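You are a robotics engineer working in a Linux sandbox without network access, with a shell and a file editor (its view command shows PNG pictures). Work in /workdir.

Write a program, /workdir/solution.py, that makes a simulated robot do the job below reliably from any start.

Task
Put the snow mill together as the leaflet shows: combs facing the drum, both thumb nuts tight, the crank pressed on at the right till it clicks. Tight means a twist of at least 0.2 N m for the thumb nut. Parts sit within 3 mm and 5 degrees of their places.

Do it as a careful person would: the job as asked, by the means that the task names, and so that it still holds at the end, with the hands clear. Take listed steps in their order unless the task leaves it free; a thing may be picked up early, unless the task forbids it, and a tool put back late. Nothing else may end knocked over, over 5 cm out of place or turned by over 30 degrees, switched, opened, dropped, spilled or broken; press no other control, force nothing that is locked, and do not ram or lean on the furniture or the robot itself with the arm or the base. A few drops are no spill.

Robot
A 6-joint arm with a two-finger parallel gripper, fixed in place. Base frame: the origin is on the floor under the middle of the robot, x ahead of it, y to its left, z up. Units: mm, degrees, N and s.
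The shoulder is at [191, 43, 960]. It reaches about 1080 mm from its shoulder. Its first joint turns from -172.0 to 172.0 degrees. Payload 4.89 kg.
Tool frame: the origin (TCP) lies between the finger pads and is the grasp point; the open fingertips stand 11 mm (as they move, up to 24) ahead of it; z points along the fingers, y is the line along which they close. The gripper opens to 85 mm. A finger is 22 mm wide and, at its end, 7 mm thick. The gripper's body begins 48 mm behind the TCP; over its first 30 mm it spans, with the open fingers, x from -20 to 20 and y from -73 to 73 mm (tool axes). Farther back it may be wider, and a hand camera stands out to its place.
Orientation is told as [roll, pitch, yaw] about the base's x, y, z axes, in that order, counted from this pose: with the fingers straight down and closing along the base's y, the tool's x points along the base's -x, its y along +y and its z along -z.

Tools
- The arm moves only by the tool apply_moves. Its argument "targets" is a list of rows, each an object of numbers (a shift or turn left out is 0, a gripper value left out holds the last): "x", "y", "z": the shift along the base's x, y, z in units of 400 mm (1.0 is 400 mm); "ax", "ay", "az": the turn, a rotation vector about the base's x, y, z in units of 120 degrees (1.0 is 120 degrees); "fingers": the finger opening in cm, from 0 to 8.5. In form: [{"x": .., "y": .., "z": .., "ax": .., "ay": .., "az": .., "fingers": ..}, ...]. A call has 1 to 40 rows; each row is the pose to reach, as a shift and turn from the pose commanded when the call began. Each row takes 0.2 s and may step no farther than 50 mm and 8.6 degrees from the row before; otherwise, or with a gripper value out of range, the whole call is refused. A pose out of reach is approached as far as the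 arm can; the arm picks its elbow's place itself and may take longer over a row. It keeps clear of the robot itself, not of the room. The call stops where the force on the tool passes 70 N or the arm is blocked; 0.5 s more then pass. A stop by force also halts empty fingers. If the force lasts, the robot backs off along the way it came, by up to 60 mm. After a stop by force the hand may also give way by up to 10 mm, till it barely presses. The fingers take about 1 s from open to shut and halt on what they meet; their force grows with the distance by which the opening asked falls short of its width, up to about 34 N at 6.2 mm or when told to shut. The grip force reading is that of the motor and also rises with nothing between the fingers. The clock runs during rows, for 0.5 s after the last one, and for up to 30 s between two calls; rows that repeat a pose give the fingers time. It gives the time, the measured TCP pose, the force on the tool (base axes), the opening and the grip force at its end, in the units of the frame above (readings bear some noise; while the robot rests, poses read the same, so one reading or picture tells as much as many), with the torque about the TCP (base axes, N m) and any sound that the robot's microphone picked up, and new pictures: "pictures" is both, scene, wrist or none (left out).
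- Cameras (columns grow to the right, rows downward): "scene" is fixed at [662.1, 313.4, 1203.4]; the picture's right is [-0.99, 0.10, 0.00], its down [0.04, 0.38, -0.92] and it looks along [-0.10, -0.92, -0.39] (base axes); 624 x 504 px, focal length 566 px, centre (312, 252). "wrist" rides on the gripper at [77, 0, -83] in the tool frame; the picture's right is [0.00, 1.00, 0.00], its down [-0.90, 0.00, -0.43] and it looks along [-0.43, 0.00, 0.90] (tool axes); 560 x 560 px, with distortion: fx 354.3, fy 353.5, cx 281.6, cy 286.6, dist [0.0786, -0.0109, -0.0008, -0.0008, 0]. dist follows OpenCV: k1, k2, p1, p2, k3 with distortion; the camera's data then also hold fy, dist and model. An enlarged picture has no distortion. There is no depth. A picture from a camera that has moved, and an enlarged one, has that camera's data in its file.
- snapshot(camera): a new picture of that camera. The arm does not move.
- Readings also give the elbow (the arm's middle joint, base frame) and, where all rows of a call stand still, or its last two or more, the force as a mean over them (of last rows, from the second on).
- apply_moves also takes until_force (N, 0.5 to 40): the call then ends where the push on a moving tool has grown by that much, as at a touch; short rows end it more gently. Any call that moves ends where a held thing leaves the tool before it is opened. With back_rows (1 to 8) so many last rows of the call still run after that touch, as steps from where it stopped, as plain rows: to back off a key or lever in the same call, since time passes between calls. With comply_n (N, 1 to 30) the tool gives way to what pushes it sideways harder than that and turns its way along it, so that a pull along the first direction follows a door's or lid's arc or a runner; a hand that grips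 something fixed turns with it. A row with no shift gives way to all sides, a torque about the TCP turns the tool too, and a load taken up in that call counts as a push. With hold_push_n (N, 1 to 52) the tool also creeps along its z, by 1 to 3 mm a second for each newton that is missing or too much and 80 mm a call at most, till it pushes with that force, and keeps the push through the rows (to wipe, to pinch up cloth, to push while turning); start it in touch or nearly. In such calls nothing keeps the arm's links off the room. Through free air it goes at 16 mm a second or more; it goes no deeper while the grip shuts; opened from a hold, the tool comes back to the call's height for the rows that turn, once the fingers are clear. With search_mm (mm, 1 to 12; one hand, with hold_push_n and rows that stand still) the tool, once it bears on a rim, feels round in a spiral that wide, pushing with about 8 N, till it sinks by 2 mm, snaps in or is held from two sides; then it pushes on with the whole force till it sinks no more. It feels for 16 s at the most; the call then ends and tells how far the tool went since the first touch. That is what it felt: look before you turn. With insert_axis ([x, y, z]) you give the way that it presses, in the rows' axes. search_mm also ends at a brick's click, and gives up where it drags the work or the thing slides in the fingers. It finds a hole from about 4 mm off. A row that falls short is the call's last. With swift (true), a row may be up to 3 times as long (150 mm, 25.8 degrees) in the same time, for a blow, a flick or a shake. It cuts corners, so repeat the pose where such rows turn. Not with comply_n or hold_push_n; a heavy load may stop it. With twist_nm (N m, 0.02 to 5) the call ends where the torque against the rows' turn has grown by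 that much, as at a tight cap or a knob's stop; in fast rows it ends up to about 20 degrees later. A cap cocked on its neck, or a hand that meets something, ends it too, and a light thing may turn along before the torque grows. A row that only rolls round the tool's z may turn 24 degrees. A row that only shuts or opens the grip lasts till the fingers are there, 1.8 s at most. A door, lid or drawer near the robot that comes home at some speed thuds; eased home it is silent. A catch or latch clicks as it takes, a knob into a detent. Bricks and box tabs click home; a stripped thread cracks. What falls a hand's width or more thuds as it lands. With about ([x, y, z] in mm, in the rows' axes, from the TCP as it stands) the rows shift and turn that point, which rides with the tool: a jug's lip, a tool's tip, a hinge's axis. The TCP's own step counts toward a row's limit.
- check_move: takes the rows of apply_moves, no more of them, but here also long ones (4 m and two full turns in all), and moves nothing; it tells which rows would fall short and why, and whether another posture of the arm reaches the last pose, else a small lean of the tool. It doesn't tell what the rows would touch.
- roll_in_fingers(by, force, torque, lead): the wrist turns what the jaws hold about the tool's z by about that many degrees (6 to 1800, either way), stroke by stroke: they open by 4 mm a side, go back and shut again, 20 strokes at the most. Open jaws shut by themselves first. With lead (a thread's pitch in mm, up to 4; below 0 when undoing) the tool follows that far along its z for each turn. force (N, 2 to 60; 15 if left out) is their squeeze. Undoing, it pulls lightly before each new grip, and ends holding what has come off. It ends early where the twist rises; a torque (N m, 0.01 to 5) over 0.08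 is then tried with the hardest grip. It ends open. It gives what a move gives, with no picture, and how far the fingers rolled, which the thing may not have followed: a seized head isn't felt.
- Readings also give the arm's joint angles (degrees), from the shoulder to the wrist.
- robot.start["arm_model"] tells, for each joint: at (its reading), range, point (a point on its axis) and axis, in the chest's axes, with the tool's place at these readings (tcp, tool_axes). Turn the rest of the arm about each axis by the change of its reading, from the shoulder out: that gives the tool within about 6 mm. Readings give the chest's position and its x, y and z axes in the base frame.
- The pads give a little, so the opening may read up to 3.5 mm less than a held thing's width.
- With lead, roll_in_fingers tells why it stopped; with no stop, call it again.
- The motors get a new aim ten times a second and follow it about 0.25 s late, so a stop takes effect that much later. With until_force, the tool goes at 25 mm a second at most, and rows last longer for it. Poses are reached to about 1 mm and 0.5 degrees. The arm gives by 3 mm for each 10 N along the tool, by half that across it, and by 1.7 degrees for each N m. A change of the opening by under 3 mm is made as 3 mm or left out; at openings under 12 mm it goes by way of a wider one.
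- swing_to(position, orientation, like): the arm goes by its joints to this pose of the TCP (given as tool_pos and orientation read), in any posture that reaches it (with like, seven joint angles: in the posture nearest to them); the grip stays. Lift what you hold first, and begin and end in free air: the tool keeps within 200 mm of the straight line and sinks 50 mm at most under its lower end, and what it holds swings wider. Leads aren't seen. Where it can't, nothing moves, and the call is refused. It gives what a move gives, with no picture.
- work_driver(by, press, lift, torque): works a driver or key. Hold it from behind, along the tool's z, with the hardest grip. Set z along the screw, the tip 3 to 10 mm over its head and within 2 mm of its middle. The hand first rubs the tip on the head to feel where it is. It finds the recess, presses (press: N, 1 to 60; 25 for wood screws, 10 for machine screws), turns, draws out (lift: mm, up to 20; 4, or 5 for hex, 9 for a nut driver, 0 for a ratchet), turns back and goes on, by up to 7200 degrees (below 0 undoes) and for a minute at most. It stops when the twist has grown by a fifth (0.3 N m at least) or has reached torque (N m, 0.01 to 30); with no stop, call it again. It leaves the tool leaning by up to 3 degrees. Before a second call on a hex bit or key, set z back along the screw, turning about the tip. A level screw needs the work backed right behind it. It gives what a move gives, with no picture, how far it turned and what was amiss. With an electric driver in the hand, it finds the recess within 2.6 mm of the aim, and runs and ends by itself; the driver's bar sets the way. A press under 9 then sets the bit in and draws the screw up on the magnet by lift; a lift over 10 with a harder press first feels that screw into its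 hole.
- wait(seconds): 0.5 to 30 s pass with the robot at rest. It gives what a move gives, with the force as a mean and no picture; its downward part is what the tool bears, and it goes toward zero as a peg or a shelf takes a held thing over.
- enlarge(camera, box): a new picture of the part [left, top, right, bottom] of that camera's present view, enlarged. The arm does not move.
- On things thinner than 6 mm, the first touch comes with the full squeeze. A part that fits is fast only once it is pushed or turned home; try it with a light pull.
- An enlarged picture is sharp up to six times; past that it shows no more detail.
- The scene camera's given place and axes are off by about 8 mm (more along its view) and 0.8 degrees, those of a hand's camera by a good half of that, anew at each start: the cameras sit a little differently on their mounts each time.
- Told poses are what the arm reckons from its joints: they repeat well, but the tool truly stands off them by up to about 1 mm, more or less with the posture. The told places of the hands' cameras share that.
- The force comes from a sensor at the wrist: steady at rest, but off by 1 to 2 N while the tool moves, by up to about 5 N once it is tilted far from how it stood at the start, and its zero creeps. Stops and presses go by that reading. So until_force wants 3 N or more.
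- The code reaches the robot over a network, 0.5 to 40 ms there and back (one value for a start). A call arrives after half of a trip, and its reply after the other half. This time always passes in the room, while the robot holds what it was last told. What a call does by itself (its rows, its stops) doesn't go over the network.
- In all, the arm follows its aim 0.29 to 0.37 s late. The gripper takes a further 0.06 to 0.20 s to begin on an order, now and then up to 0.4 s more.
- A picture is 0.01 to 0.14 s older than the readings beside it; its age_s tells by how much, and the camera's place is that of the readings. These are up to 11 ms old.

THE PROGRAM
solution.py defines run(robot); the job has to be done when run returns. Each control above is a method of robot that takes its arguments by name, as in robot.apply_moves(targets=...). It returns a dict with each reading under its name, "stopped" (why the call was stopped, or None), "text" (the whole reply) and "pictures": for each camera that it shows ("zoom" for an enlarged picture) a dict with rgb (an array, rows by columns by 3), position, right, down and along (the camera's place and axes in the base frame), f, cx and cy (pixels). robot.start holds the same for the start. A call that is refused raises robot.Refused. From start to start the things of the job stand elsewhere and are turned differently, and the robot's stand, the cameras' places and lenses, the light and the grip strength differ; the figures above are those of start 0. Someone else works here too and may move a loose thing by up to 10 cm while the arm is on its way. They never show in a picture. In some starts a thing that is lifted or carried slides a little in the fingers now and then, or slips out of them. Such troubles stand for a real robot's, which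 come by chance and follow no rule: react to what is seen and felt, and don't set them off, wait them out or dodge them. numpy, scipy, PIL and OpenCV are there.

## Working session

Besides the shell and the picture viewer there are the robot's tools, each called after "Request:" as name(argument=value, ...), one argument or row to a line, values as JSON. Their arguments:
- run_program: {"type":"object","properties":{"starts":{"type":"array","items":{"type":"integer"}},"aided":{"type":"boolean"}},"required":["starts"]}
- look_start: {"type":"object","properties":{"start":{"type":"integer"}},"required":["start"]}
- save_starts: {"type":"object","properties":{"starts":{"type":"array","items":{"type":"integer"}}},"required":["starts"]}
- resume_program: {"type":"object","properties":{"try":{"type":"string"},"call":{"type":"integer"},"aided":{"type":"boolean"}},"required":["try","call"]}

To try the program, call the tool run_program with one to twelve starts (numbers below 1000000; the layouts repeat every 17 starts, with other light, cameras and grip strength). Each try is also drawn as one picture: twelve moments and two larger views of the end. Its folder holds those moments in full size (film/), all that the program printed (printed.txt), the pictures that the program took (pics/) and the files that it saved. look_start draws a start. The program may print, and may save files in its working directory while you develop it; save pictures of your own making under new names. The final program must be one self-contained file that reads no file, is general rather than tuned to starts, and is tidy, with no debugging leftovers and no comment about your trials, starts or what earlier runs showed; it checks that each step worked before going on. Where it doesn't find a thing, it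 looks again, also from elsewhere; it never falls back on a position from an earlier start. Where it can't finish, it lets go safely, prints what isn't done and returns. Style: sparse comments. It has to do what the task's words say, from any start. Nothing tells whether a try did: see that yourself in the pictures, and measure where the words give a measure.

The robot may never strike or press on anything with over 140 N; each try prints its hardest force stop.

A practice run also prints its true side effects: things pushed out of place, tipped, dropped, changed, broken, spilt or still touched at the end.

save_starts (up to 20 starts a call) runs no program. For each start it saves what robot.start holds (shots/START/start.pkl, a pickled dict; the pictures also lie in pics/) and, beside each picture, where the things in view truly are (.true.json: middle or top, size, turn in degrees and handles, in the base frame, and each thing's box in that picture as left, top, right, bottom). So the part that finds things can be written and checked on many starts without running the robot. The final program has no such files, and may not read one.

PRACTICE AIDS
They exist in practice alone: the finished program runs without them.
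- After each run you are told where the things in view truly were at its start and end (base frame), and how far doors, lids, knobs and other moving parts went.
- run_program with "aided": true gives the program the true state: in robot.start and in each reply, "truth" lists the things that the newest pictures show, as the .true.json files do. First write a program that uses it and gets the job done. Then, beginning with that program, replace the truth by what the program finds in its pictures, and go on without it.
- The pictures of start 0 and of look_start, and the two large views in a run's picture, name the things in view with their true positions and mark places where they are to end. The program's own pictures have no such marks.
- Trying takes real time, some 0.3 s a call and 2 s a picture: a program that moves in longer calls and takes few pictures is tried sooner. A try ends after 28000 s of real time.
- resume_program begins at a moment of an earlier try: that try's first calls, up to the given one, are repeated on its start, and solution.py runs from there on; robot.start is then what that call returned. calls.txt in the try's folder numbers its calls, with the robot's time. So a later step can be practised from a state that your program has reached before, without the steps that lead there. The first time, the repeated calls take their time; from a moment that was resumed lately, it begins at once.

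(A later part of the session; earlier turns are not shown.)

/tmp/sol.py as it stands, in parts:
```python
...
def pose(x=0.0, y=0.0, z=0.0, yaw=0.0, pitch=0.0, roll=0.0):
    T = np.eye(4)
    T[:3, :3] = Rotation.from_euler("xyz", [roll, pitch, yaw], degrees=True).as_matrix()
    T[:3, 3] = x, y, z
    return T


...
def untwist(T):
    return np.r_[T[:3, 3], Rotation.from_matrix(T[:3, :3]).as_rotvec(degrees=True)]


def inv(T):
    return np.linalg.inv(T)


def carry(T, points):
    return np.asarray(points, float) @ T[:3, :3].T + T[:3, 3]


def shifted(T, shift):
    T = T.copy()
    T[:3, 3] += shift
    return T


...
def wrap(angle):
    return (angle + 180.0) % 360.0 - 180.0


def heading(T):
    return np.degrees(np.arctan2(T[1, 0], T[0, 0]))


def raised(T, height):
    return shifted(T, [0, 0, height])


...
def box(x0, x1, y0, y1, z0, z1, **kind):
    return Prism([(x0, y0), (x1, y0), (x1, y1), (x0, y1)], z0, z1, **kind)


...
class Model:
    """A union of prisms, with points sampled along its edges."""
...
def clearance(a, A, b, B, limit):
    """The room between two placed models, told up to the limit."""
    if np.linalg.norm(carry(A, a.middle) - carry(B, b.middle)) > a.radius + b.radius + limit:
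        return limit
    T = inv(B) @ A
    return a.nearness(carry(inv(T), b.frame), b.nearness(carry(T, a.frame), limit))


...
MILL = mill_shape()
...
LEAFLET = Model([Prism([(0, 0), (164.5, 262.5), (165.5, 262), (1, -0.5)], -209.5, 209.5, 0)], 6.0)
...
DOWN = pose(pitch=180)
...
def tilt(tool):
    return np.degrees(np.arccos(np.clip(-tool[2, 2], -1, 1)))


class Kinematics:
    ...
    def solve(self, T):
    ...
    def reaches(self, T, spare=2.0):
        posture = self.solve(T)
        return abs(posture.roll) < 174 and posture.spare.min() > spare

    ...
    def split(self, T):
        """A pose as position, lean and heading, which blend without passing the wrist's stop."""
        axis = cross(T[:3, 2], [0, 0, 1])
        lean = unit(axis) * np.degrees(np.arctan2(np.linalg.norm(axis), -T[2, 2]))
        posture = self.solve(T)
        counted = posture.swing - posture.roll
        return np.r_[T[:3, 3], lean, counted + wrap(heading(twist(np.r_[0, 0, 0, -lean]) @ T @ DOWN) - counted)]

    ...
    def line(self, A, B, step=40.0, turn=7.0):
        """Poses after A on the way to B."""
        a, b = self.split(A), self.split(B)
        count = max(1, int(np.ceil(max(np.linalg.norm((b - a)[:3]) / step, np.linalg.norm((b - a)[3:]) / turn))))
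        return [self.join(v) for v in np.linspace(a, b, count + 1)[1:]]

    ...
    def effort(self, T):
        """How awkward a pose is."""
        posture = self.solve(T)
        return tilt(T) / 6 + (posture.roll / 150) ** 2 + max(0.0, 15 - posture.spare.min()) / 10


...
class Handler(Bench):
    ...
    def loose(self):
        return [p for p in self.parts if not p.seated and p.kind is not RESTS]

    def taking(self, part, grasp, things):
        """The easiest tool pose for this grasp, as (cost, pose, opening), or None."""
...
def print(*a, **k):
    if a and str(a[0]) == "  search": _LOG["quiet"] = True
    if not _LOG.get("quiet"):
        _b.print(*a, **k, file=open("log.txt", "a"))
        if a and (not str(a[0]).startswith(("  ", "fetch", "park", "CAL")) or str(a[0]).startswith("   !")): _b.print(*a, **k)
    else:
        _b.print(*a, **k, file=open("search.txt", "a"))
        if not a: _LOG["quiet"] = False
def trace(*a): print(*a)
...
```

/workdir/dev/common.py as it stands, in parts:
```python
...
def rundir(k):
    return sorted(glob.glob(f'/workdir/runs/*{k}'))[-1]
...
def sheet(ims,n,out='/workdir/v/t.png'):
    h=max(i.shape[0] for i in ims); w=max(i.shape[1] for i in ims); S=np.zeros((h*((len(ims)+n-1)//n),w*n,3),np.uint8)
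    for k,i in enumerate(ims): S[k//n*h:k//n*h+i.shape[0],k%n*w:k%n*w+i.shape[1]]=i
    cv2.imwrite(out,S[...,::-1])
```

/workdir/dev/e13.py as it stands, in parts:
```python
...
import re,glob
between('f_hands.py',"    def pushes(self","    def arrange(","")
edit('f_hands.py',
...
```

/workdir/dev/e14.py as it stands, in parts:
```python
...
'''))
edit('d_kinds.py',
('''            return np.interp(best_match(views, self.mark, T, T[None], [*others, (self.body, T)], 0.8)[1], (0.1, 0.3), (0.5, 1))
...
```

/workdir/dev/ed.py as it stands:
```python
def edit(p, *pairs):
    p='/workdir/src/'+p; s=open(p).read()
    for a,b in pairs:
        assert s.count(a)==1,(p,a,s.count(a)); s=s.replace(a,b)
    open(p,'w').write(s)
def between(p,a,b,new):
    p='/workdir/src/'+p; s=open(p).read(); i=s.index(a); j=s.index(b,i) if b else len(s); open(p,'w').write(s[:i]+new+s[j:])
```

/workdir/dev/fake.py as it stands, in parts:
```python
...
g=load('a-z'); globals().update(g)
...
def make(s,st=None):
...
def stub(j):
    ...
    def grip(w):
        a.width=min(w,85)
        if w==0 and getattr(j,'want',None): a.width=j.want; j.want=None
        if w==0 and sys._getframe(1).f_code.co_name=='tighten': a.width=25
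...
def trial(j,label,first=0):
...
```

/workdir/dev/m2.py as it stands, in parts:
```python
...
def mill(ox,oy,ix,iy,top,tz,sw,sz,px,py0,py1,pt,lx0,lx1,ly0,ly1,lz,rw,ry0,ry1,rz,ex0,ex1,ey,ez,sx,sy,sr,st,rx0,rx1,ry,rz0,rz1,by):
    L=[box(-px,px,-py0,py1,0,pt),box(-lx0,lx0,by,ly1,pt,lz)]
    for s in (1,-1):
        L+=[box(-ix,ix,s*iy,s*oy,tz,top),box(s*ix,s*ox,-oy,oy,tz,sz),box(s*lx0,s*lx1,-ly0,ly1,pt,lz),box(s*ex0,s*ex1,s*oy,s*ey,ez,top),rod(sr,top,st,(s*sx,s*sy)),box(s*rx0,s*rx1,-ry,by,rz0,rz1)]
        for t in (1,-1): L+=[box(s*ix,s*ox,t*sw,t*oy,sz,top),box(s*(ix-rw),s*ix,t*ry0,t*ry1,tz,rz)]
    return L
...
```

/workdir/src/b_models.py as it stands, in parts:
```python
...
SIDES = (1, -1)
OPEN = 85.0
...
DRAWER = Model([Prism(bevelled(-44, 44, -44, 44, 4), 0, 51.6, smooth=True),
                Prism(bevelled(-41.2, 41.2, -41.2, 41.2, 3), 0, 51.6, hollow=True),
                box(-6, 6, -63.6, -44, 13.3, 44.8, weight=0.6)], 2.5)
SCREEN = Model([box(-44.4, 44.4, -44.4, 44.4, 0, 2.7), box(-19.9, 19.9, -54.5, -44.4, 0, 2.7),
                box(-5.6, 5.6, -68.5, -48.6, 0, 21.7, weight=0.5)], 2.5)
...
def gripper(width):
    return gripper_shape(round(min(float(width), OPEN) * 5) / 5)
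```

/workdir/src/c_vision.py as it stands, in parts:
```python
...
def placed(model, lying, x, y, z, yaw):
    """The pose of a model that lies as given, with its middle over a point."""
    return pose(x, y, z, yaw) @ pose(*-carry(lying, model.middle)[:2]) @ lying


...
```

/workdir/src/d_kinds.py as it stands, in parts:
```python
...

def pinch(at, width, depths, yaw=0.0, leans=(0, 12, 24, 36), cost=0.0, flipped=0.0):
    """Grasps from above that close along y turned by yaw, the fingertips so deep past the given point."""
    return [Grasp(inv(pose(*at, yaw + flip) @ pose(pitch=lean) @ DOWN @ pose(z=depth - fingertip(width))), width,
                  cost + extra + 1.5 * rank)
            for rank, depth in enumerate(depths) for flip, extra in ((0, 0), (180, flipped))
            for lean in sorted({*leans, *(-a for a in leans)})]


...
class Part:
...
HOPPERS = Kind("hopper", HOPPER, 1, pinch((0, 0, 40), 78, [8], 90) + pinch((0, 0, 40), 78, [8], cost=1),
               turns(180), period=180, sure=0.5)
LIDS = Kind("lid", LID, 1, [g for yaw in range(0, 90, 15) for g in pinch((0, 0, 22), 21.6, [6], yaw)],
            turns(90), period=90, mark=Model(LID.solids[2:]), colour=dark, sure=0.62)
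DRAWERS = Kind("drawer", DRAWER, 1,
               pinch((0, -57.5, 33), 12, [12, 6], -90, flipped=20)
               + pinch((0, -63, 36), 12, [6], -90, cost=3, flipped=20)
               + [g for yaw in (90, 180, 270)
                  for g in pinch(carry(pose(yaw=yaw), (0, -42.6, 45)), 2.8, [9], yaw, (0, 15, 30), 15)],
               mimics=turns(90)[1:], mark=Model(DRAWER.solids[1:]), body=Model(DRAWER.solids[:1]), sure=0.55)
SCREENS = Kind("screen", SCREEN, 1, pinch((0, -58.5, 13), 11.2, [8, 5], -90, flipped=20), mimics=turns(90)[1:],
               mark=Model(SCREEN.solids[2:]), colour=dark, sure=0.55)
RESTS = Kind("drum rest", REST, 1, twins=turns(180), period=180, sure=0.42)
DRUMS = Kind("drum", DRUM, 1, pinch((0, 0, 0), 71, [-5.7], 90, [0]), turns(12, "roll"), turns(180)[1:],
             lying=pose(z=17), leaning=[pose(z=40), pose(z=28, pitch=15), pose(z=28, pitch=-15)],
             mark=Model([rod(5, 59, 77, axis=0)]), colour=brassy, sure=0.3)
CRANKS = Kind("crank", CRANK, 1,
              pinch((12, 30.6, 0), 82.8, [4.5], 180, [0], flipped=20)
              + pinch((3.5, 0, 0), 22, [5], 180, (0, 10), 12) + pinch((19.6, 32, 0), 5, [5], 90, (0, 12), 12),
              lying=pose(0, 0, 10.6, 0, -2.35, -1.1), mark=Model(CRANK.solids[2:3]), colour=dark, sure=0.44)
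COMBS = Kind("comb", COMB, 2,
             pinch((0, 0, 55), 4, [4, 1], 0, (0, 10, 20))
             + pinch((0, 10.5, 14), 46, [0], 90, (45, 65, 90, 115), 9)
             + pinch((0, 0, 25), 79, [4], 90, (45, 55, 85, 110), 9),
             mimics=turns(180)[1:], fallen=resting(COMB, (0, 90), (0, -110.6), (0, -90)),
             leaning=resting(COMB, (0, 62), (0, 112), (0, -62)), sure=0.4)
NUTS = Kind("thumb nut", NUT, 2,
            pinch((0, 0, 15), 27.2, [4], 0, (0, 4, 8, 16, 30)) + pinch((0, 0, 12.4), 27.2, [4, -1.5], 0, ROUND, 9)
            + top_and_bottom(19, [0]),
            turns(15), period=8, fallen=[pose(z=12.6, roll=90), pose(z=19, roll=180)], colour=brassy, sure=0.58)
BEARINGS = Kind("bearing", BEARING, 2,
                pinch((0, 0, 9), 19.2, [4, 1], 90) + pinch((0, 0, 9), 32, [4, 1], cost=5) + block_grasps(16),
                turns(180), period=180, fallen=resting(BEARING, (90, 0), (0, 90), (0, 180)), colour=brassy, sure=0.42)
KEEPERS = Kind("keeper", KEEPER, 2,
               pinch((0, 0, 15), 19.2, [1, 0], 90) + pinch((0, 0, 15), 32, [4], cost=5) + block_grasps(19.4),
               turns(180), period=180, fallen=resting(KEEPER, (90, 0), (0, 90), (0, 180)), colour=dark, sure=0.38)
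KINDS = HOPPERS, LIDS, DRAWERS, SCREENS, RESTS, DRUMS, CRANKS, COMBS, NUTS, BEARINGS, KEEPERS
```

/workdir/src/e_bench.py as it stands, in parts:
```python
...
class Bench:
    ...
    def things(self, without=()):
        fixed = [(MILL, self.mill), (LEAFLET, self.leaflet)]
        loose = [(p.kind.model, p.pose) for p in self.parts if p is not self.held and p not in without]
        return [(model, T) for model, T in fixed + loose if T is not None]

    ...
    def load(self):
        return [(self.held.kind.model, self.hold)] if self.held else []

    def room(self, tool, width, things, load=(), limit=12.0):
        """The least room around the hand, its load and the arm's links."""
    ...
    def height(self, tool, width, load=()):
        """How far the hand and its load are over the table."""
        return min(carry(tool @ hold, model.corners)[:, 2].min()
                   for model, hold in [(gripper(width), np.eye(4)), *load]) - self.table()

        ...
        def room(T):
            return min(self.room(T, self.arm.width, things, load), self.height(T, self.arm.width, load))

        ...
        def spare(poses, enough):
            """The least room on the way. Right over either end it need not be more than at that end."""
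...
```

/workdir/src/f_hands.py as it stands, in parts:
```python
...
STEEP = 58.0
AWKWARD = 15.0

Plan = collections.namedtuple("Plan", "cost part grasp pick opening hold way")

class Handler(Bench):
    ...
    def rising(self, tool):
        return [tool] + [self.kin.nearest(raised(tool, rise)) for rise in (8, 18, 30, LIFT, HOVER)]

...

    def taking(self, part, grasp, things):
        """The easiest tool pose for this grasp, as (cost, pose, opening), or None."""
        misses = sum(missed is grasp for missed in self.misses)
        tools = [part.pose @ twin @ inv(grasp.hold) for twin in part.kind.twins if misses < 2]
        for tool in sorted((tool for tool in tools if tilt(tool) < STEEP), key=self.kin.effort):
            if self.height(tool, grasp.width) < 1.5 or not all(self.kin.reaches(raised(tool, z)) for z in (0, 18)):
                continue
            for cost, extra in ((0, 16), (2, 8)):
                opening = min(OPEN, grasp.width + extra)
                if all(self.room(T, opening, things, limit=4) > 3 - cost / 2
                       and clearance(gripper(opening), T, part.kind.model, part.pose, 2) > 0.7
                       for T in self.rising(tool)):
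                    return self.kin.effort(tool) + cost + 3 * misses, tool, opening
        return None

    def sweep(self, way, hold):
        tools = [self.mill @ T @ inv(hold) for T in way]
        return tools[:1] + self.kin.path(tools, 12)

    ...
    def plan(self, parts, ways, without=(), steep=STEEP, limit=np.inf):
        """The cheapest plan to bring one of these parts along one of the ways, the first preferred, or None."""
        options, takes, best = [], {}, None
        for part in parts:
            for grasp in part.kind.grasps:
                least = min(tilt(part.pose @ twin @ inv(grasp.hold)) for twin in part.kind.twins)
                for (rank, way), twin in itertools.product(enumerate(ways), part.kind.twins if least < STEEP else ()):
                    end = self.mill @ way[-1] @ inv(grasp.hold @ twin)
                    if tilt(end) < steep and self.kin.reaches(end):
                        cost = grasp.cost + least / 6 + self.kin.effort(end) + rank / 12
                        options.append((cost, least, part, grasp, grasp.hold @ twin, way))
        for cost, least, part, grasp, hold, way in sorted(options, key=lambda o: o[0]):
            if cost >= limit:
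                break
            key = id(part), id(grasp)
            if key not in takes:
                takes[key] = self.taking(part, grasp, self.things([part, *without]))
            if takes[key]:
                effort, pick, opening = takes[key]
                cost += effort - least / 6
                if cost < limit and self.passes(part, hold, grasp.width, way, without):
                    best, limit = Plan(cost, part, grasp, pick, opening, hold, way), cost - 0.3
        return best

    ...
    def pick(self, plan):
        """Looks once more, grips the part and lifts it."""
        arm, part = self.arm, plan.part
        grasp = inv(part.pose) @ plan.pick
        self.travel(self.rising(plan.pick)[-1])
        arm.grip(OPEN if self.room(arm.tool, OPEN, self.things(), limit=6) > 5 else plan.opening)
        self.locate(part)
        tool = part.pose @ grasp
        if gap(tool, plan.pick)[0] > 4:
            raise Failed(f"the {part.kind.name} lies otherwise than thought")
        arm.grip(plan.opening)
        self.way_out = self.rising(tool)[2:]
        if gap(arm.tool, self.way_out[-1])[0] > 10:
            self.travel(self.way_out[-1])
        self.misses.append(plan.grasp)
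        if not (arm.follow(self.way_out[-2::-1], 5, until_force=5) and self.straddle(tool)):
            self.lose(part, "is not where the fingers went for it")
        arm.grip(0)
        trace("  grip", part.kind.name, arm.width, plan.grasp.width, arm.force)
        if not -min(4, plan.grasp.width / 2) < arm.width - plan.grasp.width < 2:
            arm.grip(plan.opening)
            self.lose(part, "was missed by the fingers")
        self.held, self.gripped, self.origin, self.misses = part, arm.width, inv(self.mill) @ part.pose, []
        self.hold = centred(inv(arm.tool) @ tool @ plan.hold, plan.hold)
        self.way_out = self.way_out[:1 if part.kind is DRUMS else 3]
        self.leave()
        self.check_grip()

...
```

View /workdir/v/t.png

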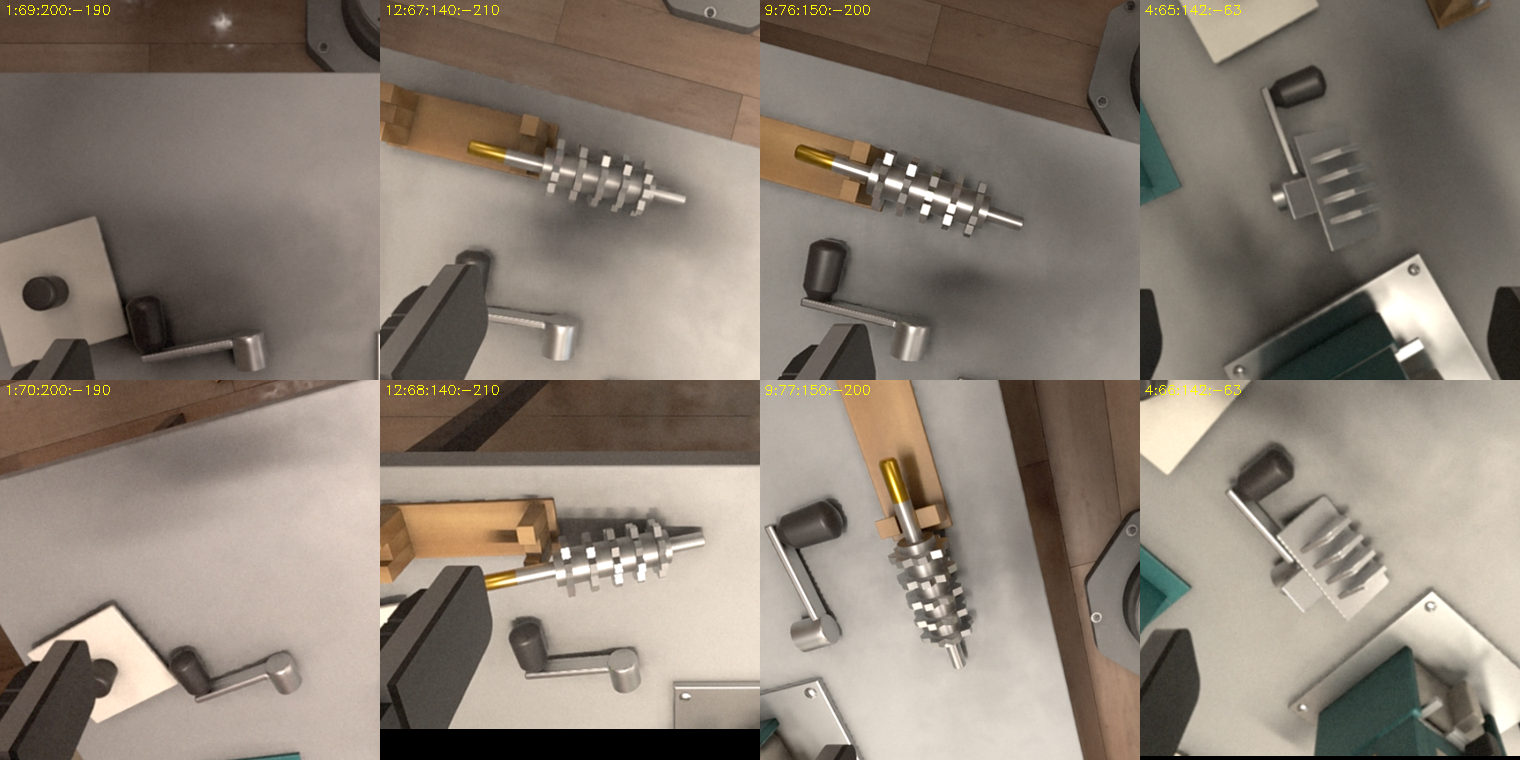

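```bash
cd /workdir/dev; mv lay.py spread.py; cat truth.py; grep -l "from lay\|import lay" *.py; ls __pycache__ | head -20; ls ../shots/0 ../shots/0/pics; python - <<'E'
import json,glob
print(json.load(open(glob.glob('/workdir/shots/0/pics/*scene*.true.json')[0]))[:2] if 1 else '')
E
```

```text
import json,glob
from lay import MOD,tpose
def truth(s):
    th={}
    for c in ('scene','wrist'):
        for t in json.load(open(f'/workdir/shots/{s%17}/pics/000_{c}.true.json'))['things']: th[(t['name'],tuple(t['centre']))]=t
    return [(t['name'],tpose(t)[1]) for t in th.values() if t['name'] in MOD]
truth.py
../shots/0:
pics
start.pkl

../shots/0/pics:
000_scene.json
000_scene.png
000_scene.true.json
000_wrist.json
000_wrist.png
000_wrist.true.jsonls: cannot access '__pycache__': No such file or directory
Traceback (most recent call last):
  File "<stdin>", line 2, in <module>
KeyError: slice(None, 2, None)
```

```bash
cd /workdir/dev; cat > gather.py <<'E'
from common import *
S={}
for d in sorted(glob.glob('/workdir/runs/0[12]*_start*')):
    try: L=pickle.load(open(d+'/log.pkl','rb'))
    except Exception: continue
    st=L.get('states')
    if st and len(st[0]['parts'])==15 and not any(z for *_,z in st[0]['parts']) and 'ground' in st[0]: S[int(d.split('start')[1])%17]=st[0]
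print(sorted(S)); old=pickle.load(open('states.pkl','rb')); print(sorted(old)); pickle.dump({**old,**S},open('states.pkl','wb'))
E
./py gather.py; sed -i '/^from truth import truth/d' fake.py; grep -l "from truth" *.py | tr '\n' ' '; ./py spread.py
```

```text
[0, 1, 2, 3, 4, 5, 6, 7, 8, 9, 10, 11, 12, 13, 14, 15, 16]
[0, 1, 2, 3, 5, 8, 9, 10, 11, 12, 16]
t6.py t7.py t8.py [0, 1, 2, 3, 4, 5, 6, 7, 8, 9, 10, 11, 12, 13, 14, 15, 16]
0 mill [ 591. -578.] -135 foot [ -33. -783.  224.] leaf [ -7. 203.  -1.] min gap 27 to mill 1 to leaf 24
1 mill [ 378. -647.] -135 foot [-233. -682.  220.] leaf [  1. 209.   0.] min gap 21 to mill 2 to leaf 28
2 mill [ 485. -541.] -135 foot [ -83. -683.  220.] leaf [-101.  137.   -8.] min gap 15 to mill 9 to leaf 64
3 mill [ 521. -576.] -135 foot [ -83. -733.  222.] leaf [-57. 197.  -1.] min gap 21 to mill 17 to leaf 18
4 mill [ 555. -683.] -135 foot [-135. -833.  221.] leaf [-43. 168.   2.] min gap 18 to mill 1 to leaf 17
5 mill [ 449. -576.] -135 foot [-132. -683.  220.] leaf [ -4. 212.   1.] min gap 22 to mill 0 to leaf 57
6 mill [ 591. -434.] -135 foot [  67. -683.  220.] leaf [  1. 208.   0.] min gap 20 to mill 18 to leaf 28
7 mill [ 520. -647.] -135 foot [-131. -783.  221.] leaf [-69. 208.   1.] min gap 20 to mill 7 to leaf 30
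8 mill [ 519. -648.] -135 foot [-134. -782.  221.] leaf [ 54. 209.  -1.] min gap 19 to mill 17 to leaf 43
9 mill [ 307. -577.] -135 foot [-233. -583.  221.] leaf [-101.  172.   -4.] min gap 24 to mill 18 to leaf 38
10 mill [ 555. -612.] -135 foot [ -83. -783.  221.] leaf [ 98. 203.  -2.] min gap 22 to mill 1 to leaf 99
11 mill [ 520. -506.] -135 foot [ -33. -682.  221.] leaf [  2. 207.   1.] min gap 14 to mill 6 to leaf 20
12 mill [ 661. -576.] -135 foot [  16. -833.  221.] leaf [ 14. 197.  -1.] min gap 16 to mill 15 to leaf 42
13 mill [ 555. -542.] -135 foot [ -33. -733.  221.] leaf [-97. 145.   3.] min gap 19 to mill 20 to leaf 36
14 mill [ 519. -577.] -135 foot [ -84. -732.  221.] leaf [  1. 208.  -0.] min gap 21 to mill 19 to leaf 28
15 mill [ 343. -591.] 135 foot [ 618. -217.  221.] leaf [ 73. 165.   4.] min gap 19 to mill 22 to leaf 34
16 mill [ 449. -576.] -135 foot [-132. -683.  220.] leaf [-120.  186.    2.] min gap 17 to mill 5 to leaf 25
```

View /workdir/v/t.png

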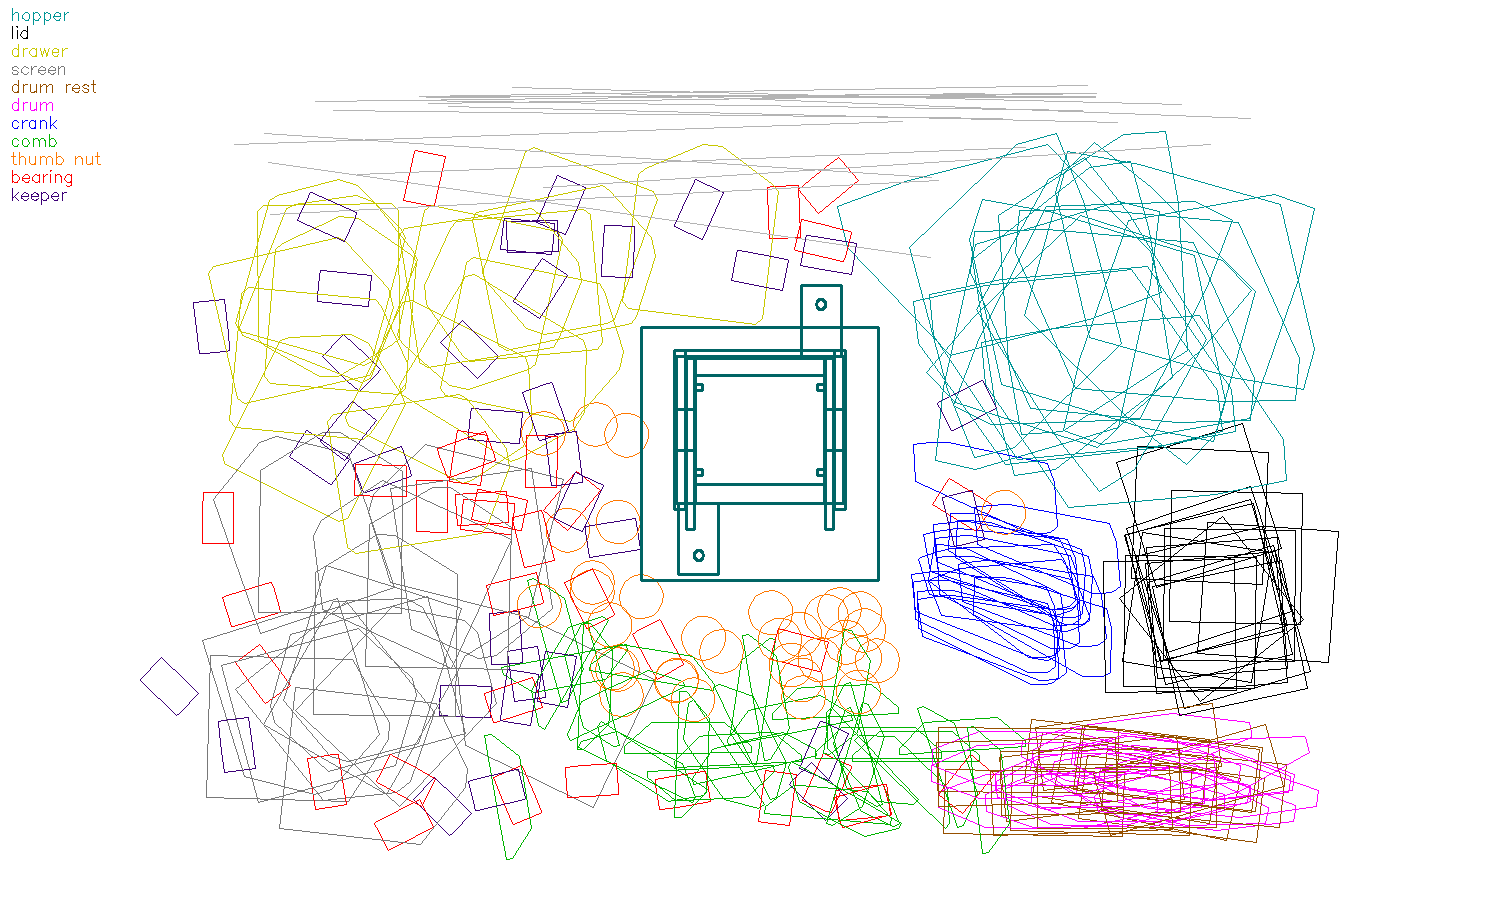

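```bash
cd /workdir/dev; cat > e15.py <<'E'
from ed import *
edit('d_kinds.py',("leans=(0, 12, 24, 36)","leans=range(0, 43, 6)"))
edit('f_hands.py',("for cost, extra in ((0, 16), (2, 8)):","for cost, extra in ((0, 16), (2, 8), (4, 6)):"),
("        arm.grip(0)\n        trace(\"  grip\"","        arm.grip(plan.grasp.width - SQUEEZE)\n        trace(\"  grip\""),
("AWKWARD = 15.0\n","AWKWARD = 15.0\nSQUEEZE = 12.0\n"))
s=open('fake.py').read()
s=s.replace("if w==0 and getattr(j,'want',None):","if getattr(j,'want',None) and w<j.want-5:").replace("a.width=min(w,85)","a.width=max(0,min(w,85))")
open('fake.py','w').write(s)
E
./py e15.py; cat > synth.py <<'E'
# planner test on made-up layouts: synth.py A B | synth.py s seed...
from fake import *
J=[make(s) for s in range(17)]
POOL={k:[inv(j.mill)@p.pose for j in J for p in j.parts if p.kind is k] for k in KINDS}
POOL[BEARINGS]=POOL[KEEPERS]=POOL[BEARINGS]+POOL[KEEPERS]
def synth(seed):
    rng=np.random.default_rng(seed)
    while True:
        s=int(rng.integers(17)); j=make(s); j.parts=[]; o=J[rng.integers(17)]; j.leaflet=j.mill@inv(o.mill)@o.leaflet
        for k in (RESTS,CRANKS,HOPPERS,LIDS,DRAWERS,SCREENS,COMBS,COMBS,NUTS,NUTS,BEARINGS,BEARINGS,KEEPERS,KEEPERS):
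            for _ in range(300):
                T=POOL[k][rng.integers(len(POOL[k]))]; x,y=carry(T,k.model.middle)[:2]+rng.uniform(-25,25,2)*[1,0.3 if k is RESTS else 1]
                yaw=heading(T)+rng.uniform(-6,6) if k in (RESTS,CRANKS) else rng.uniform(0,360)
                if k is RESTS: yaw=wrap(2*yaw)/2
                T=j.mill@placed(k.model,k.lying,x,y,0,yaw)
                if (clearance(k.model,T,MILL,j.mill,5)>0.5 and clearance(k.model,T,LEAFLET,j.leaflet,20)>17 and carry(inv(j.leaflet),T[:3,3])[1]<0 and y>-245
                    and all(clearance(k.model,T,p.kind.model,p.pose,16)>15 for p in j.parts)): break
            else: break
            j.parts.append(Part(k,T))
            if k is RESTS: j.parts.append(Part(DRUMS,T@pose(z=33)))
        else:
            j.ground=cv2.convexHull(np.float32([carry(inv(j.mill),p.pose[:3,3])[:2] for p in j.parts])); return j,s
if __name__=='__main__':
    for seed in (map(int,sys.argv[2:]) if sys.argv[1]=='s' else range(int(sys.argv[1]),int(sys.argv[2]))):
        j,s=synth(seed); trial(stub(j),f'{seed}/{s}')
E
cat > t24.py <<'E'
from fake import *
L=pickle.load(open(rundir('029_start60')+'/log.pkl','rb')); trial(stub(make(9,L['states'][8])),'60',8)
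print(np.round([heading(inv(j.mill)@p.pose) for j in map(make,range(17)) for p in j.parts if p.kind is DRUMS]))
E
./py t24.py; (timeout 540 ./py synth.py 0 40 > /tmp/n1.txt & timeout 540 ./py synth.py 100 140 > /tmp/n2.txt; wait); cat /tmp/n1.txt /tmp/n2.txt | wc -l; cat /tmp/n1.txt /tmp/n2.txt | grep FAIL | sed 's/;.*FAIL/ FAIL/' | cut -c1-200
```

```text
60 14 s; park keeper ;   span 70 -20 5.499999
[-12.  -7.  -6.  -2.  -7.  -1.  -9.   8.  -7.  -1.   0.   7.   2.  -8.  16.   1.   2.]
59
1/8 27 s FAIL left keeper Failed('no way to bring the keeper to the mill') ['drop_in', 'fetch', 'arrange']
3/13 37 s FAIL left keeper Failed('no way to bring the keeper to the mill') ['drop_in', 'fetch', 'arrange']
4/12 16 s FAIL left bearing Failed('no way to bring the bearing to the mill') ['drop_in', 'fetch', 'arrange']
8/12 2 s FAIL drawer Failed('no way to bring the drawer to the mill') ['slide_in', 'fetch', 'arrange']
12/10 23 s FAIL left bearing Failed('no way to bring the bearing to the mill') ['drop_in', 'fetch', 'arrange']
13/15 3 s FAIL drawer Failed('no way to bring the drawer to the mill') ['slide_in', 'fetch', 'arrange']
15/15 3 s FAIL drawer Failed('no way to bring the drawer to the mill') ['slide_in', 'fetch', 'arrange']
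17/12 3 s FAIL drawer Failed('no way to bring the drawer to the mill') ['slide_in', 'fetch', 'arrange']
19/10 19 s FAIL left bearing Failed('no way to bring the bearing to the mill') ['drop_in', 'fetch', 'arrange']
23/0 24 s FAIL left keeper Failed('no way to bring the keeper to the mill') ['drop_in', 'fetch', 'arrange']
26/14 31 s FAIL left bearing Failed('no way to bring the bearing to the mill') ['drop_in', 'fetch', 'arrange']
103/9 10 s FAIL drawer Failed('no way to bring the drawer to the mill') ['slide_in', 'fetch', 'arrange']
105/4 38 s FAIL left keeper Failed('no way to bring the keeper to the mill') ['drop_in', 'fetch', 'arrange']
106/9 8 s FAIL drawer Failed('no way to bring the drawer to the mill') ['slide_in', 'fetch', 'arrange']
115/10 32 s FAIL left bearing Failed('no way to bring the bearing to the mill') ['drop_in', 'fetch', 'arrange']
119/7 19 s FAIL left bearing Failed('no way to bring the bearing to the mill') ['drop_in', 'fetch', 'arrange']
121/4 2 s FAIL drawer Failed('no way to bring the drawer to the mill') ['slide_in', 'fetch', 'arrange']
128/12 3 s FAIL drawer Failed('no way to bring the drawer to the mill') ['slide_in', 'fetch', 'arrange']
131/7 9 s FAIL drawer Failed('no way to bring the drawer to the mill') ['slide_in', 'fetch', 'arrange']
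```

```bash
cd /workdir/dev; cat > t25.py <<'E'
from synth import *
import io,contextlib
def draw(j,bad,label):
    im=np.full((330,480,3),255,np.uint8); P=lambda p:(int(290+p[0]*.68),int(150-p[1]*.68))
    for p in j.parts:
        if p.seated: continue
        for s in p.kind.model.solids: cv2.polylines(im,[cv2.convexHull(np.int32([P(q) for q in carry(inv(j.mill)@p.pose,s.corners)]))],True,(255,0,0) if p in bad else (90,90,90),1)
    T=inv(j.mill)@j.leaflet; cv2.line(im,P(carry(T,[-209,0,0])),P(carry(T,[209,0,0])),(0,0,255))
    for s in MILL.solids: cv2.polylines(im,[cv2.convexHull(np.int32([P(q) for q in s.corners]))],True,(0,100,100),1)
    cv2.putText(im,label,(4,322),0,.45,(0,0,0)); return im
if __name__=='__main__':
    ims=[]
    for a in sys.argv[1:]:
        seed,name=a.split(':'); j,s=synth(int(seed)); kind=next(k for k in KINDS if k.name.startswith(name))
        bad=[p for p in j.parts if p.kind is kind and (kind is DRAWERS or not any(j.taking(p,g,j.things(j.loose())) for g in kind.grasps))]
        for p in bad: print(a,s,untwist(inv(j.mill)@p.pose)[[0,1,5]].round(),'takes',[(k,round(t[0],1)) for k,g in enumerate(kind.grasps) for t in [j.taking(p,g,j.things(j.loose()))] if t][:4],'spare',j.kin.solve(shifted(DOWN,p.pose[:3,3])).spare.round())
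        ims.append(draw(j,bad,f'{a}/{s}'))
    sheet(ims,4)
E
./py t25.py 1:kee 3:kee 4:bea 12:bea 19:bea 23:kee 26:bea 105:kee 115:bea 119:bea 8:dra 13:dra 15:dra 17:dra 103:dra 106:dra 121:dra 128:dra 131:dra
```

```text
1:kee 8 [ 23. 133. -48.] takes [] spare [ -2. 644. 830.]
3:kee 13 [36. 89. 70.] takes [] spare [103. 539. 765.]
12:bea 10 [  11.  102. -159.] takes [] spare [ 37. 605. 835.]
19:bea 10 [  47.  108. -112.] takes [] spare [ 26. 616. 815.]
23:kee 0 [-17. 125.  52.] takes [] spare [ 18. 624. 941.]
26:bea 14 [ 10.  87. -94.] takes [] spare [103. 539. 741.]
105:kee 4 [ 19. 115. 151.] takes [] spare [-34. 676. 882.]
115:bea 10 [ 64. 142. -48.] takes [] spare [-11. 653. 852.]
119:bea 7 [ 45. 119. 102.] takes [] spare [  8. 634. 794.]
8:dra 12 [-265.   82. -138.] takes [] spare [ -31.  673. 1317.]
13:dra 15 [-283.   46.  -91.] takes [] spare [-12. 654. 736.]
15:dra 15 [-286.   48. -168.] takes [] spare [-16. 658. 739.]
17:dra 12 [-276.  118. -156.] takes [] spare [ -69.  711. 1386.]
103:dra 9 [-31. 119.  13.] takes [] spare [199. 443. 496.]
106:dra 9 [-122.   89.   94.] takes [] spare [249. 392. 522.]
121:dra 4 [-304.  108.  117.] takes [] spare [ -30.  672. 1200.]
128:dra 12 [-255.   61.  112.] takes [] spare [  -7.  649. 1272.]
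131:dra 7 [-45. 122.   9.] takes [] spare [ 18. 624. 870.]
```

View /workdir/v/t.png

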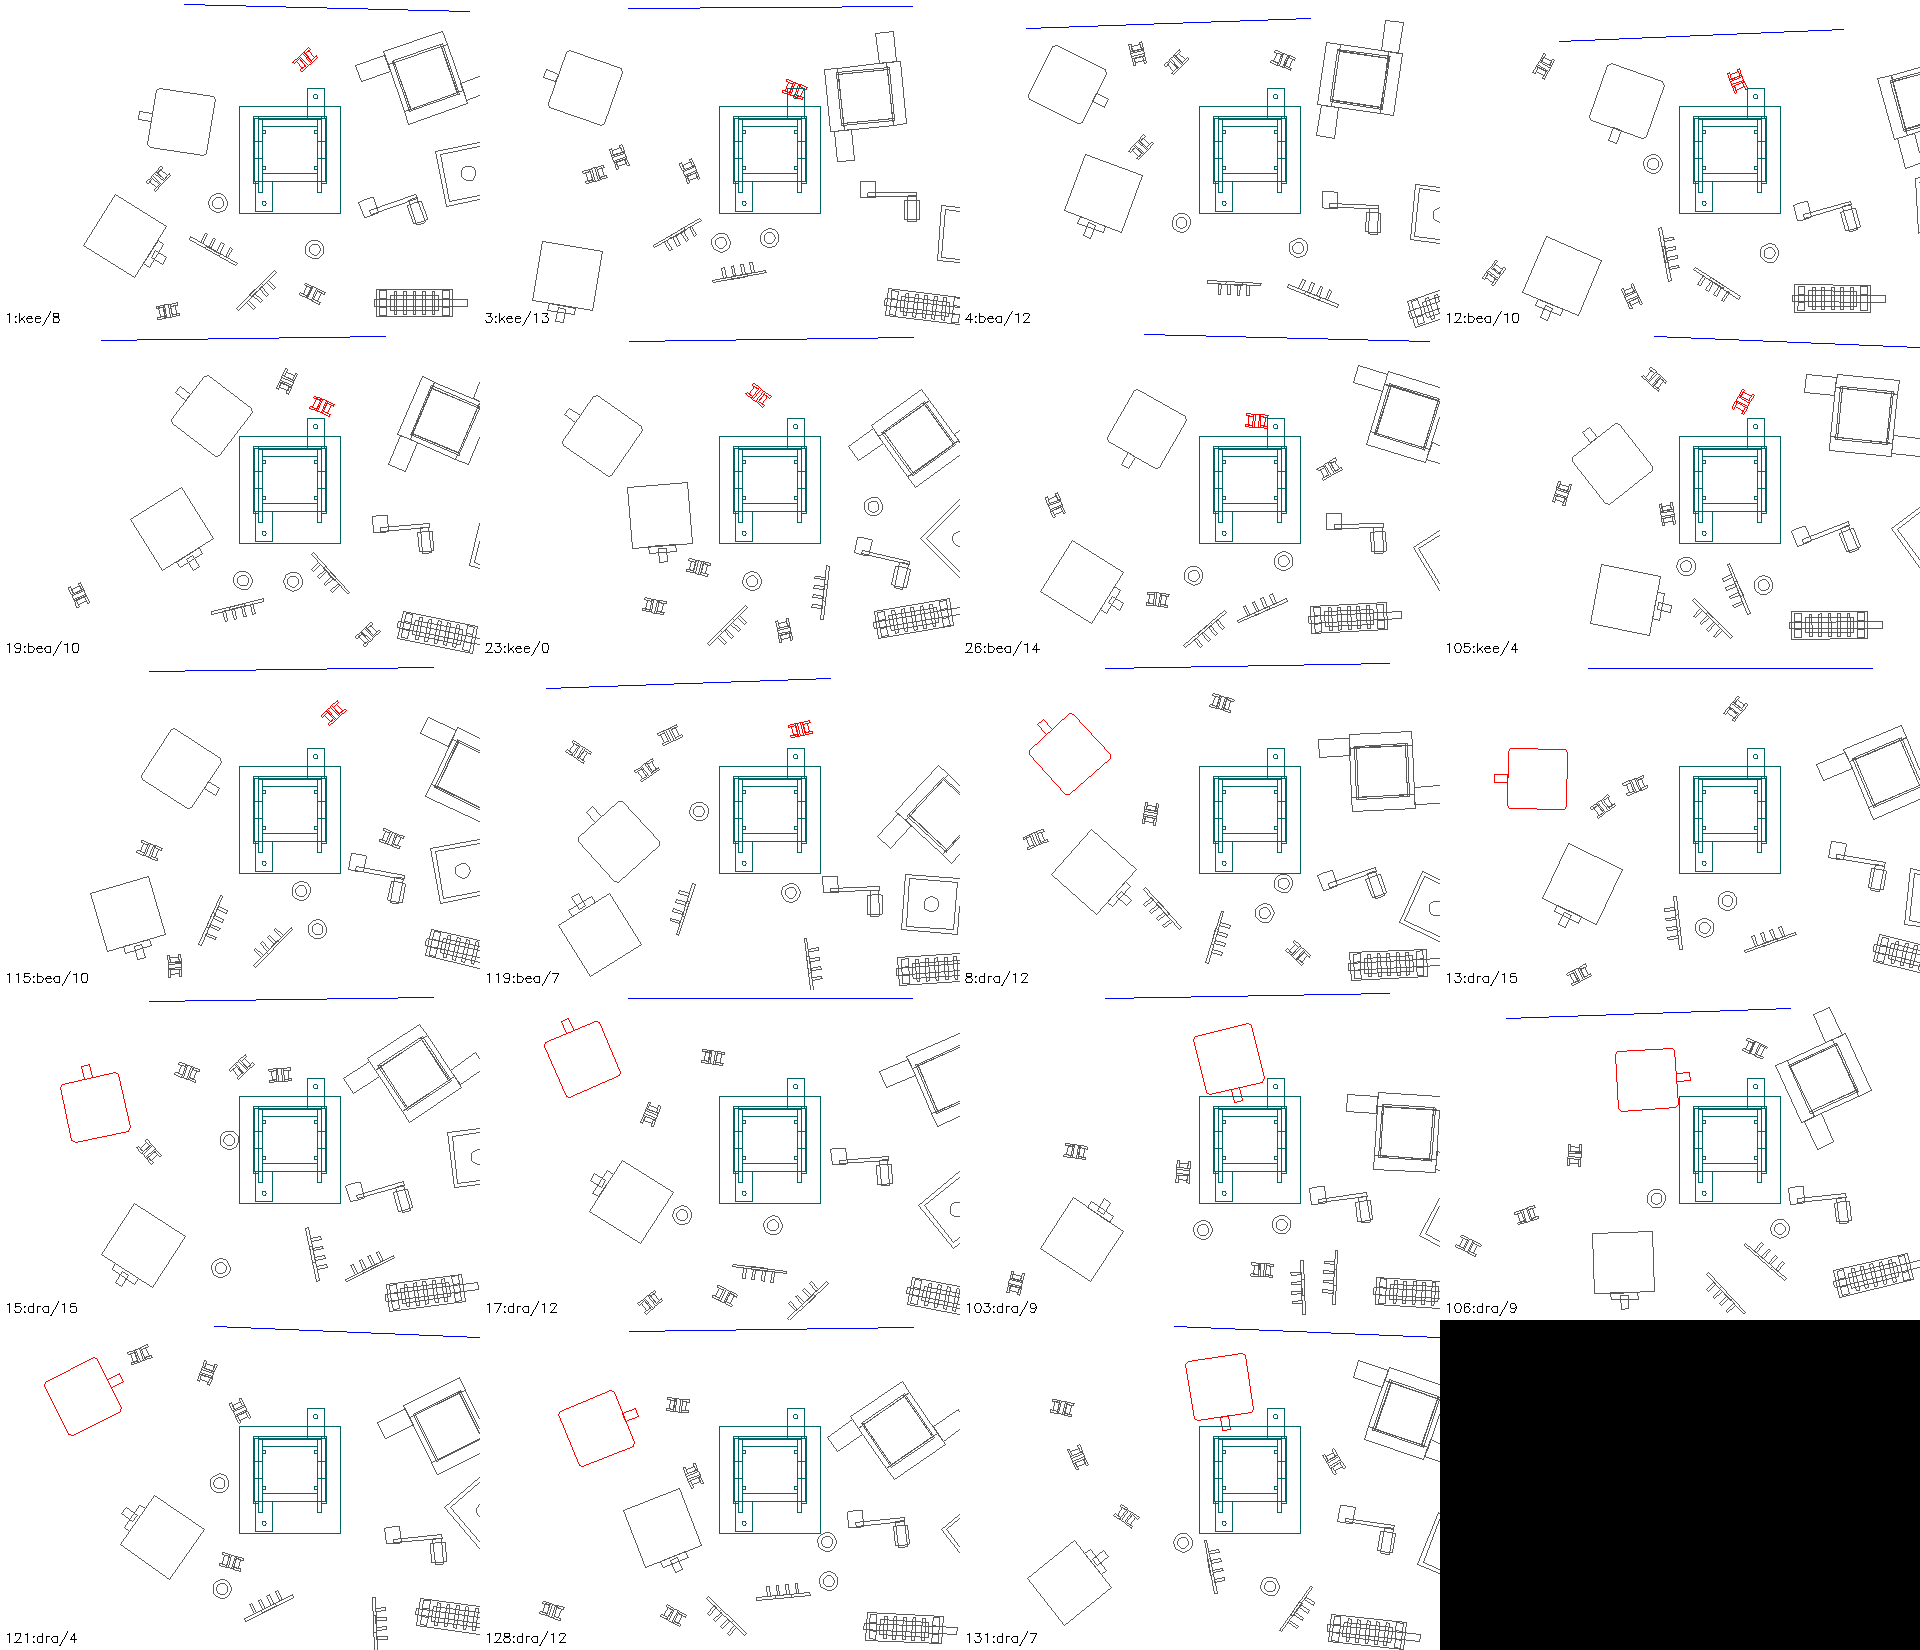

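```bash
cd /workdir/dev; cat > t26.py <<'E'
from fake import *
rows=[]
for s in range(17):
    j=make(s)
    for p in j.loose():
        c=carry(p.pose,p.kind.model.middle); m=carry(inv(j.mill),c)
        top=c.copy(); top[2]=carry(p.pose,p.kind.model.corners)[:,2].max()-5
        vert=max((min(j.room(p.pose@tw@inv(g.hold),g.width+8,j.things(j.loose()),limit=30) for _ in [0]) for g in p.kind.grasps for tw in p.kind.twins if tilt(p.pose@tw@inv(g.hold))<5),default=99)
        rows.append((s,p.kind.name,m[:2].round(),j.kin.solve(shifted(DOWN,top)).spare.round(),round(vert),round(np.hypot(*(c-j.kin.foot)[:2]))))
print('far'); [print('  ',*r) for r in sorted(rows,key=lambda r:r[3][0])[:12]]
print('tight'); [print('  ',*r) for r in sorted(rows,key=lambda r:r[4])[:16]]
print('mast'); [print('  ',*r) for r in sorted(rows,key=lambda r:r[3][2])[:5]]
E
./py t26.py
```

```text
far
   4 hopper [248.  78.] [-64. 706. 686.] 30 988
   12 drawer [-270.   87.] [ -40.  682. 1332.] 30 963
   15 drawer [-283.   71.] [-22. 664. 721.] 30 946
   7 hopper [149. 113.] [-14. 656. 716.] 30 938
   12 keeper [-137.   89.] [  -8.  650. 1151.] 28 934
   8 keeper [-124.  140.] [  3. 639. 970.] 30 923
   0 bearing [ 15. 136.] [  5. 637. 928.] -4 921
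   4 keeper [-343.   65.] [   5.  637. 1187.] 30 921
   4 drawer [-177.   79.] [  11.  631. 1008.] 30 913
   8 hopper [206.  61.] [ 15. 627. 612.] 30 910
   10 drawer [-272.  103.] [  18.  624. 1144.] 30 906
   12 hopper [179.  59.] [ 18. 625. 792.] 30 907
tight
   16 bearing [ 39. 118.] [108. 534. 653.] -11 819
   15 keeper [ 43. 110.] [268. 374. 266.] -8 661
   9 keeper [  0. 100.] [207. 435. 451.] -6 721
   0 bearing [ 15. 136.] [  5. 637. 928.] -4 921
   9 bearing [-106. -105.] [440. 202. 264.] -1 494
   0 thumb nut [ -74. -104.] [248. 394. 675.] 2 681
   4 keeper [-92. -67.] [161. 481. 710.] 2 767
   10 thumb nut [-89. -58.] [203. 439. 701.] 3 725
   14 keeper [-113.  -45.] [241. 401. 674.] 3 688
   5 bearing [ -64. -137.] [383. 259. 393.] 4 550
   8 bearing [  25. -138.] [266. 376. 451.] 4 664
   0 drum [ 250. -226.] [302. 340. 266.] 6 625
   1 drum [ 266. -231.] [254. 388.  61.] 6 673
   2 drum [ 280. -223.] [342. 300. 118.] 6 586
   3 drum [ 222. -231.] [341. 301. 191.] 6 587
   4 drum [ 265. -212.] [188. 455. 291.] 6 738
mast
   9 drum [ 176. -206.] [372. 270.  11.] 6 556
   9 comb [  62. -211.] [453. 188.  54.] 30 475
   1 drum [ 266. -231.] [254. 388.  61.] 6 673
   9 crank [ 143. -130.] [342. 300. 104.] 27 588
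   9 lid [281. -87.] [214. 428. 105.] 30 714
```

```bash
cd /workdir/dev; cat > e16.py <<'E'
from ed import *
edit('b_models.py',("SCREEN = Model(",'''DRAWER_WALLS = Model([box(-44, 44, s * 41.2, s * 44, 0, 51.6) for s in SIDES]
                     + [box(s * 41.2, s * 44, -44, 44, 0, 51.6) for s in SIDES] + DRAWER.solids[1:], 2.5)
SCREEN = Model('''))
edit('d_kinds.py',
("2.8, [9], yaw, (0, 15, 30), 15)],","2.8, [9], yaw, (0, 12, 24, 36), 15)],"))
between('f_hands.py',"    def taking(self","    def sweep(",'''    def taking(self, part, grasp, things, skews=SKEWS[:1]):
        """The easiest tool pose for this grasp, as (cost, pose, opening), or None."""
        misses = sum(missed is grasp for missed in self.misses)
        shape = DRAWER_WALLS if part.kind is DRAWERS else part.kind.model
        tools = [part.pose @ twin @ inv(grasp.hold) for twin in part.kind.twins if misses < 2]
        tools = sorted((tool for tool in tools if tilt(tool) < STEEP), key=self.kin.effort)
        for (penalty, skew), tool in itertools.product(skews, tools):
            axes = pose(*carry(part.pose, shape.middle), heading(tool @ pose(yaw=90)))
            tool = axes @ skew @ inv(axes) @ tool
            if self.height(tool, grasp.width) < 1.5 or not all(self.kin.reaches(raised(tool, z)) for z in (0, 18)):
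                continue
            for cost, extra in ((0, 16), (2, 8), (4, 6)):
                opening = min(OPEN, grasp.width + extra)
                if all(self.room(T, opening, things, limit=4) > 3 - cost / 2
                       and clearance(gripper(opening), T, shape, part.pose, 2) > 0.7 for T in self.rising(tool)):
                    return self.kin.effort(tool) + cost + penalty + 3 * misses, tool, opening
        return None

''')
edit('f_hands.py',
("SQUEEZE = 12.0\n",'''SQUEEZE = 12.0
# Turns off the square grasp, each with its cost, that get the hand to a small part in a tight place
SKEWS = sorted(((AWKWARD + abs(yaw) / 5 + abs(tip) / 2 if yaw or tip else 0, pose(yaw=yaw, pitch=tip))
                for yaw in (0, -10, 10, -20, 20) for tip in (0, -8, 8)), key=lambda skew: skew[0])
'''),
('''                takes[key] = self.taking(part, grasp, self.things([part, *without]))
''','''                skews = SKEWS if part.kind in (BEARINGS, KEEPERS) and cost + AWKWARD < limit else SKEWS[:1]
                takes[key] = self.taking(part, grasp, self.things([part, *without]), skews)
'''))
E
./py e16.py; (timeout 540 ./py synth.py s 1 3 4 8 12 13 15 17 19 23 > /tmp/n1.txt & timeout 540 ./py synth.py s 26 103 105 106 115 119 121 128 131 > /tmp/n2.txt; wait); cat /tmp/n1.txt /tmp/n2.txt | sed 's/;.*FAIL/ FAIL/' | cut -c1-150
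```

```text
1/8 35 s; park thumb nut ; park comb ; park keeper ; hopper 4.9 12 85.0;   span 50 -30 5.499999
3/13 241 s FAIL left keeper Failed('no way to bring the keeper to the mill') ['drop_in', 'fetch', 'arrange']
4/12 40 s FAIL left bearing Failed('no way to bring the bearing to the mill') ['drop_in', 'fetch', 'arrange']
8/12 2 s FAIL drawer Failed('no way to bring the drawer to the mill') ['slide_in', 'fetch', 'arrange']
12/10 30 s; park thumb nut ; park bearing 
13/15 3 s FAIL drawer Failed('no way to bring the drawer to the mill') ['slide_in', 'fetch', 'arrange']
15/15 63 s; park drawer ; park comb ; drawer 8.8 6 20; park keeper ; park thumb nut ; crank 6.3 3 85.0
17/12 24 s; park drawer ; park thumb nut ; park bearing ; hopper 6.1 12 85.0;   span 40 -50 5.499991; park crank 
19/10 80 s FAIL left bearing Failed('no way to bring the bearing to the mill') ['drop_in', 'fetch', 'arrange']
23/0 19 s; park thumb nut ; park screen ; park keeper 
26/14 142 s FAIL left bearing Failed('no way to bring the bearing to the mill') ['drop_in', 'fetch', 'arrange']
103/9 30 s; park drawer ; park thumb nut ; park keeper ; park bearing 
105/4 132 s FAIL left keeper Failed('no way to bring the keeper to the mill') ['drop_in', 'fetch', 'arrange']
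106/9 17 s; park drawer ; park comb ; drawer 10.3 6 18; keeper 6.4 18 35.2
115/10 28 s; park thumb nut ; park comb ; park bearing 
119/7 69 s FAIL left bearing Failed('no way to bring the bearing to the mill') ['drop_in', 'fetch', 'arrange']
121/4 29 s; park drawer ; park comb ; bearing 6.3 6 25.2; park bearing ; keeper 6.0 18 35.2; park keeper ; hopper 6.6 18 85.0;   span 40 -30 5.499997;
128/12 17 s; park drawer ; park comb ; keeper 10.2 18 27.2; keeper 11.0 18 27.2;   span 40 -50 5.499991
131/7 20 s; park drawer ; park comb ; park thumb nut ; keeper 6.2 18 35.2
```

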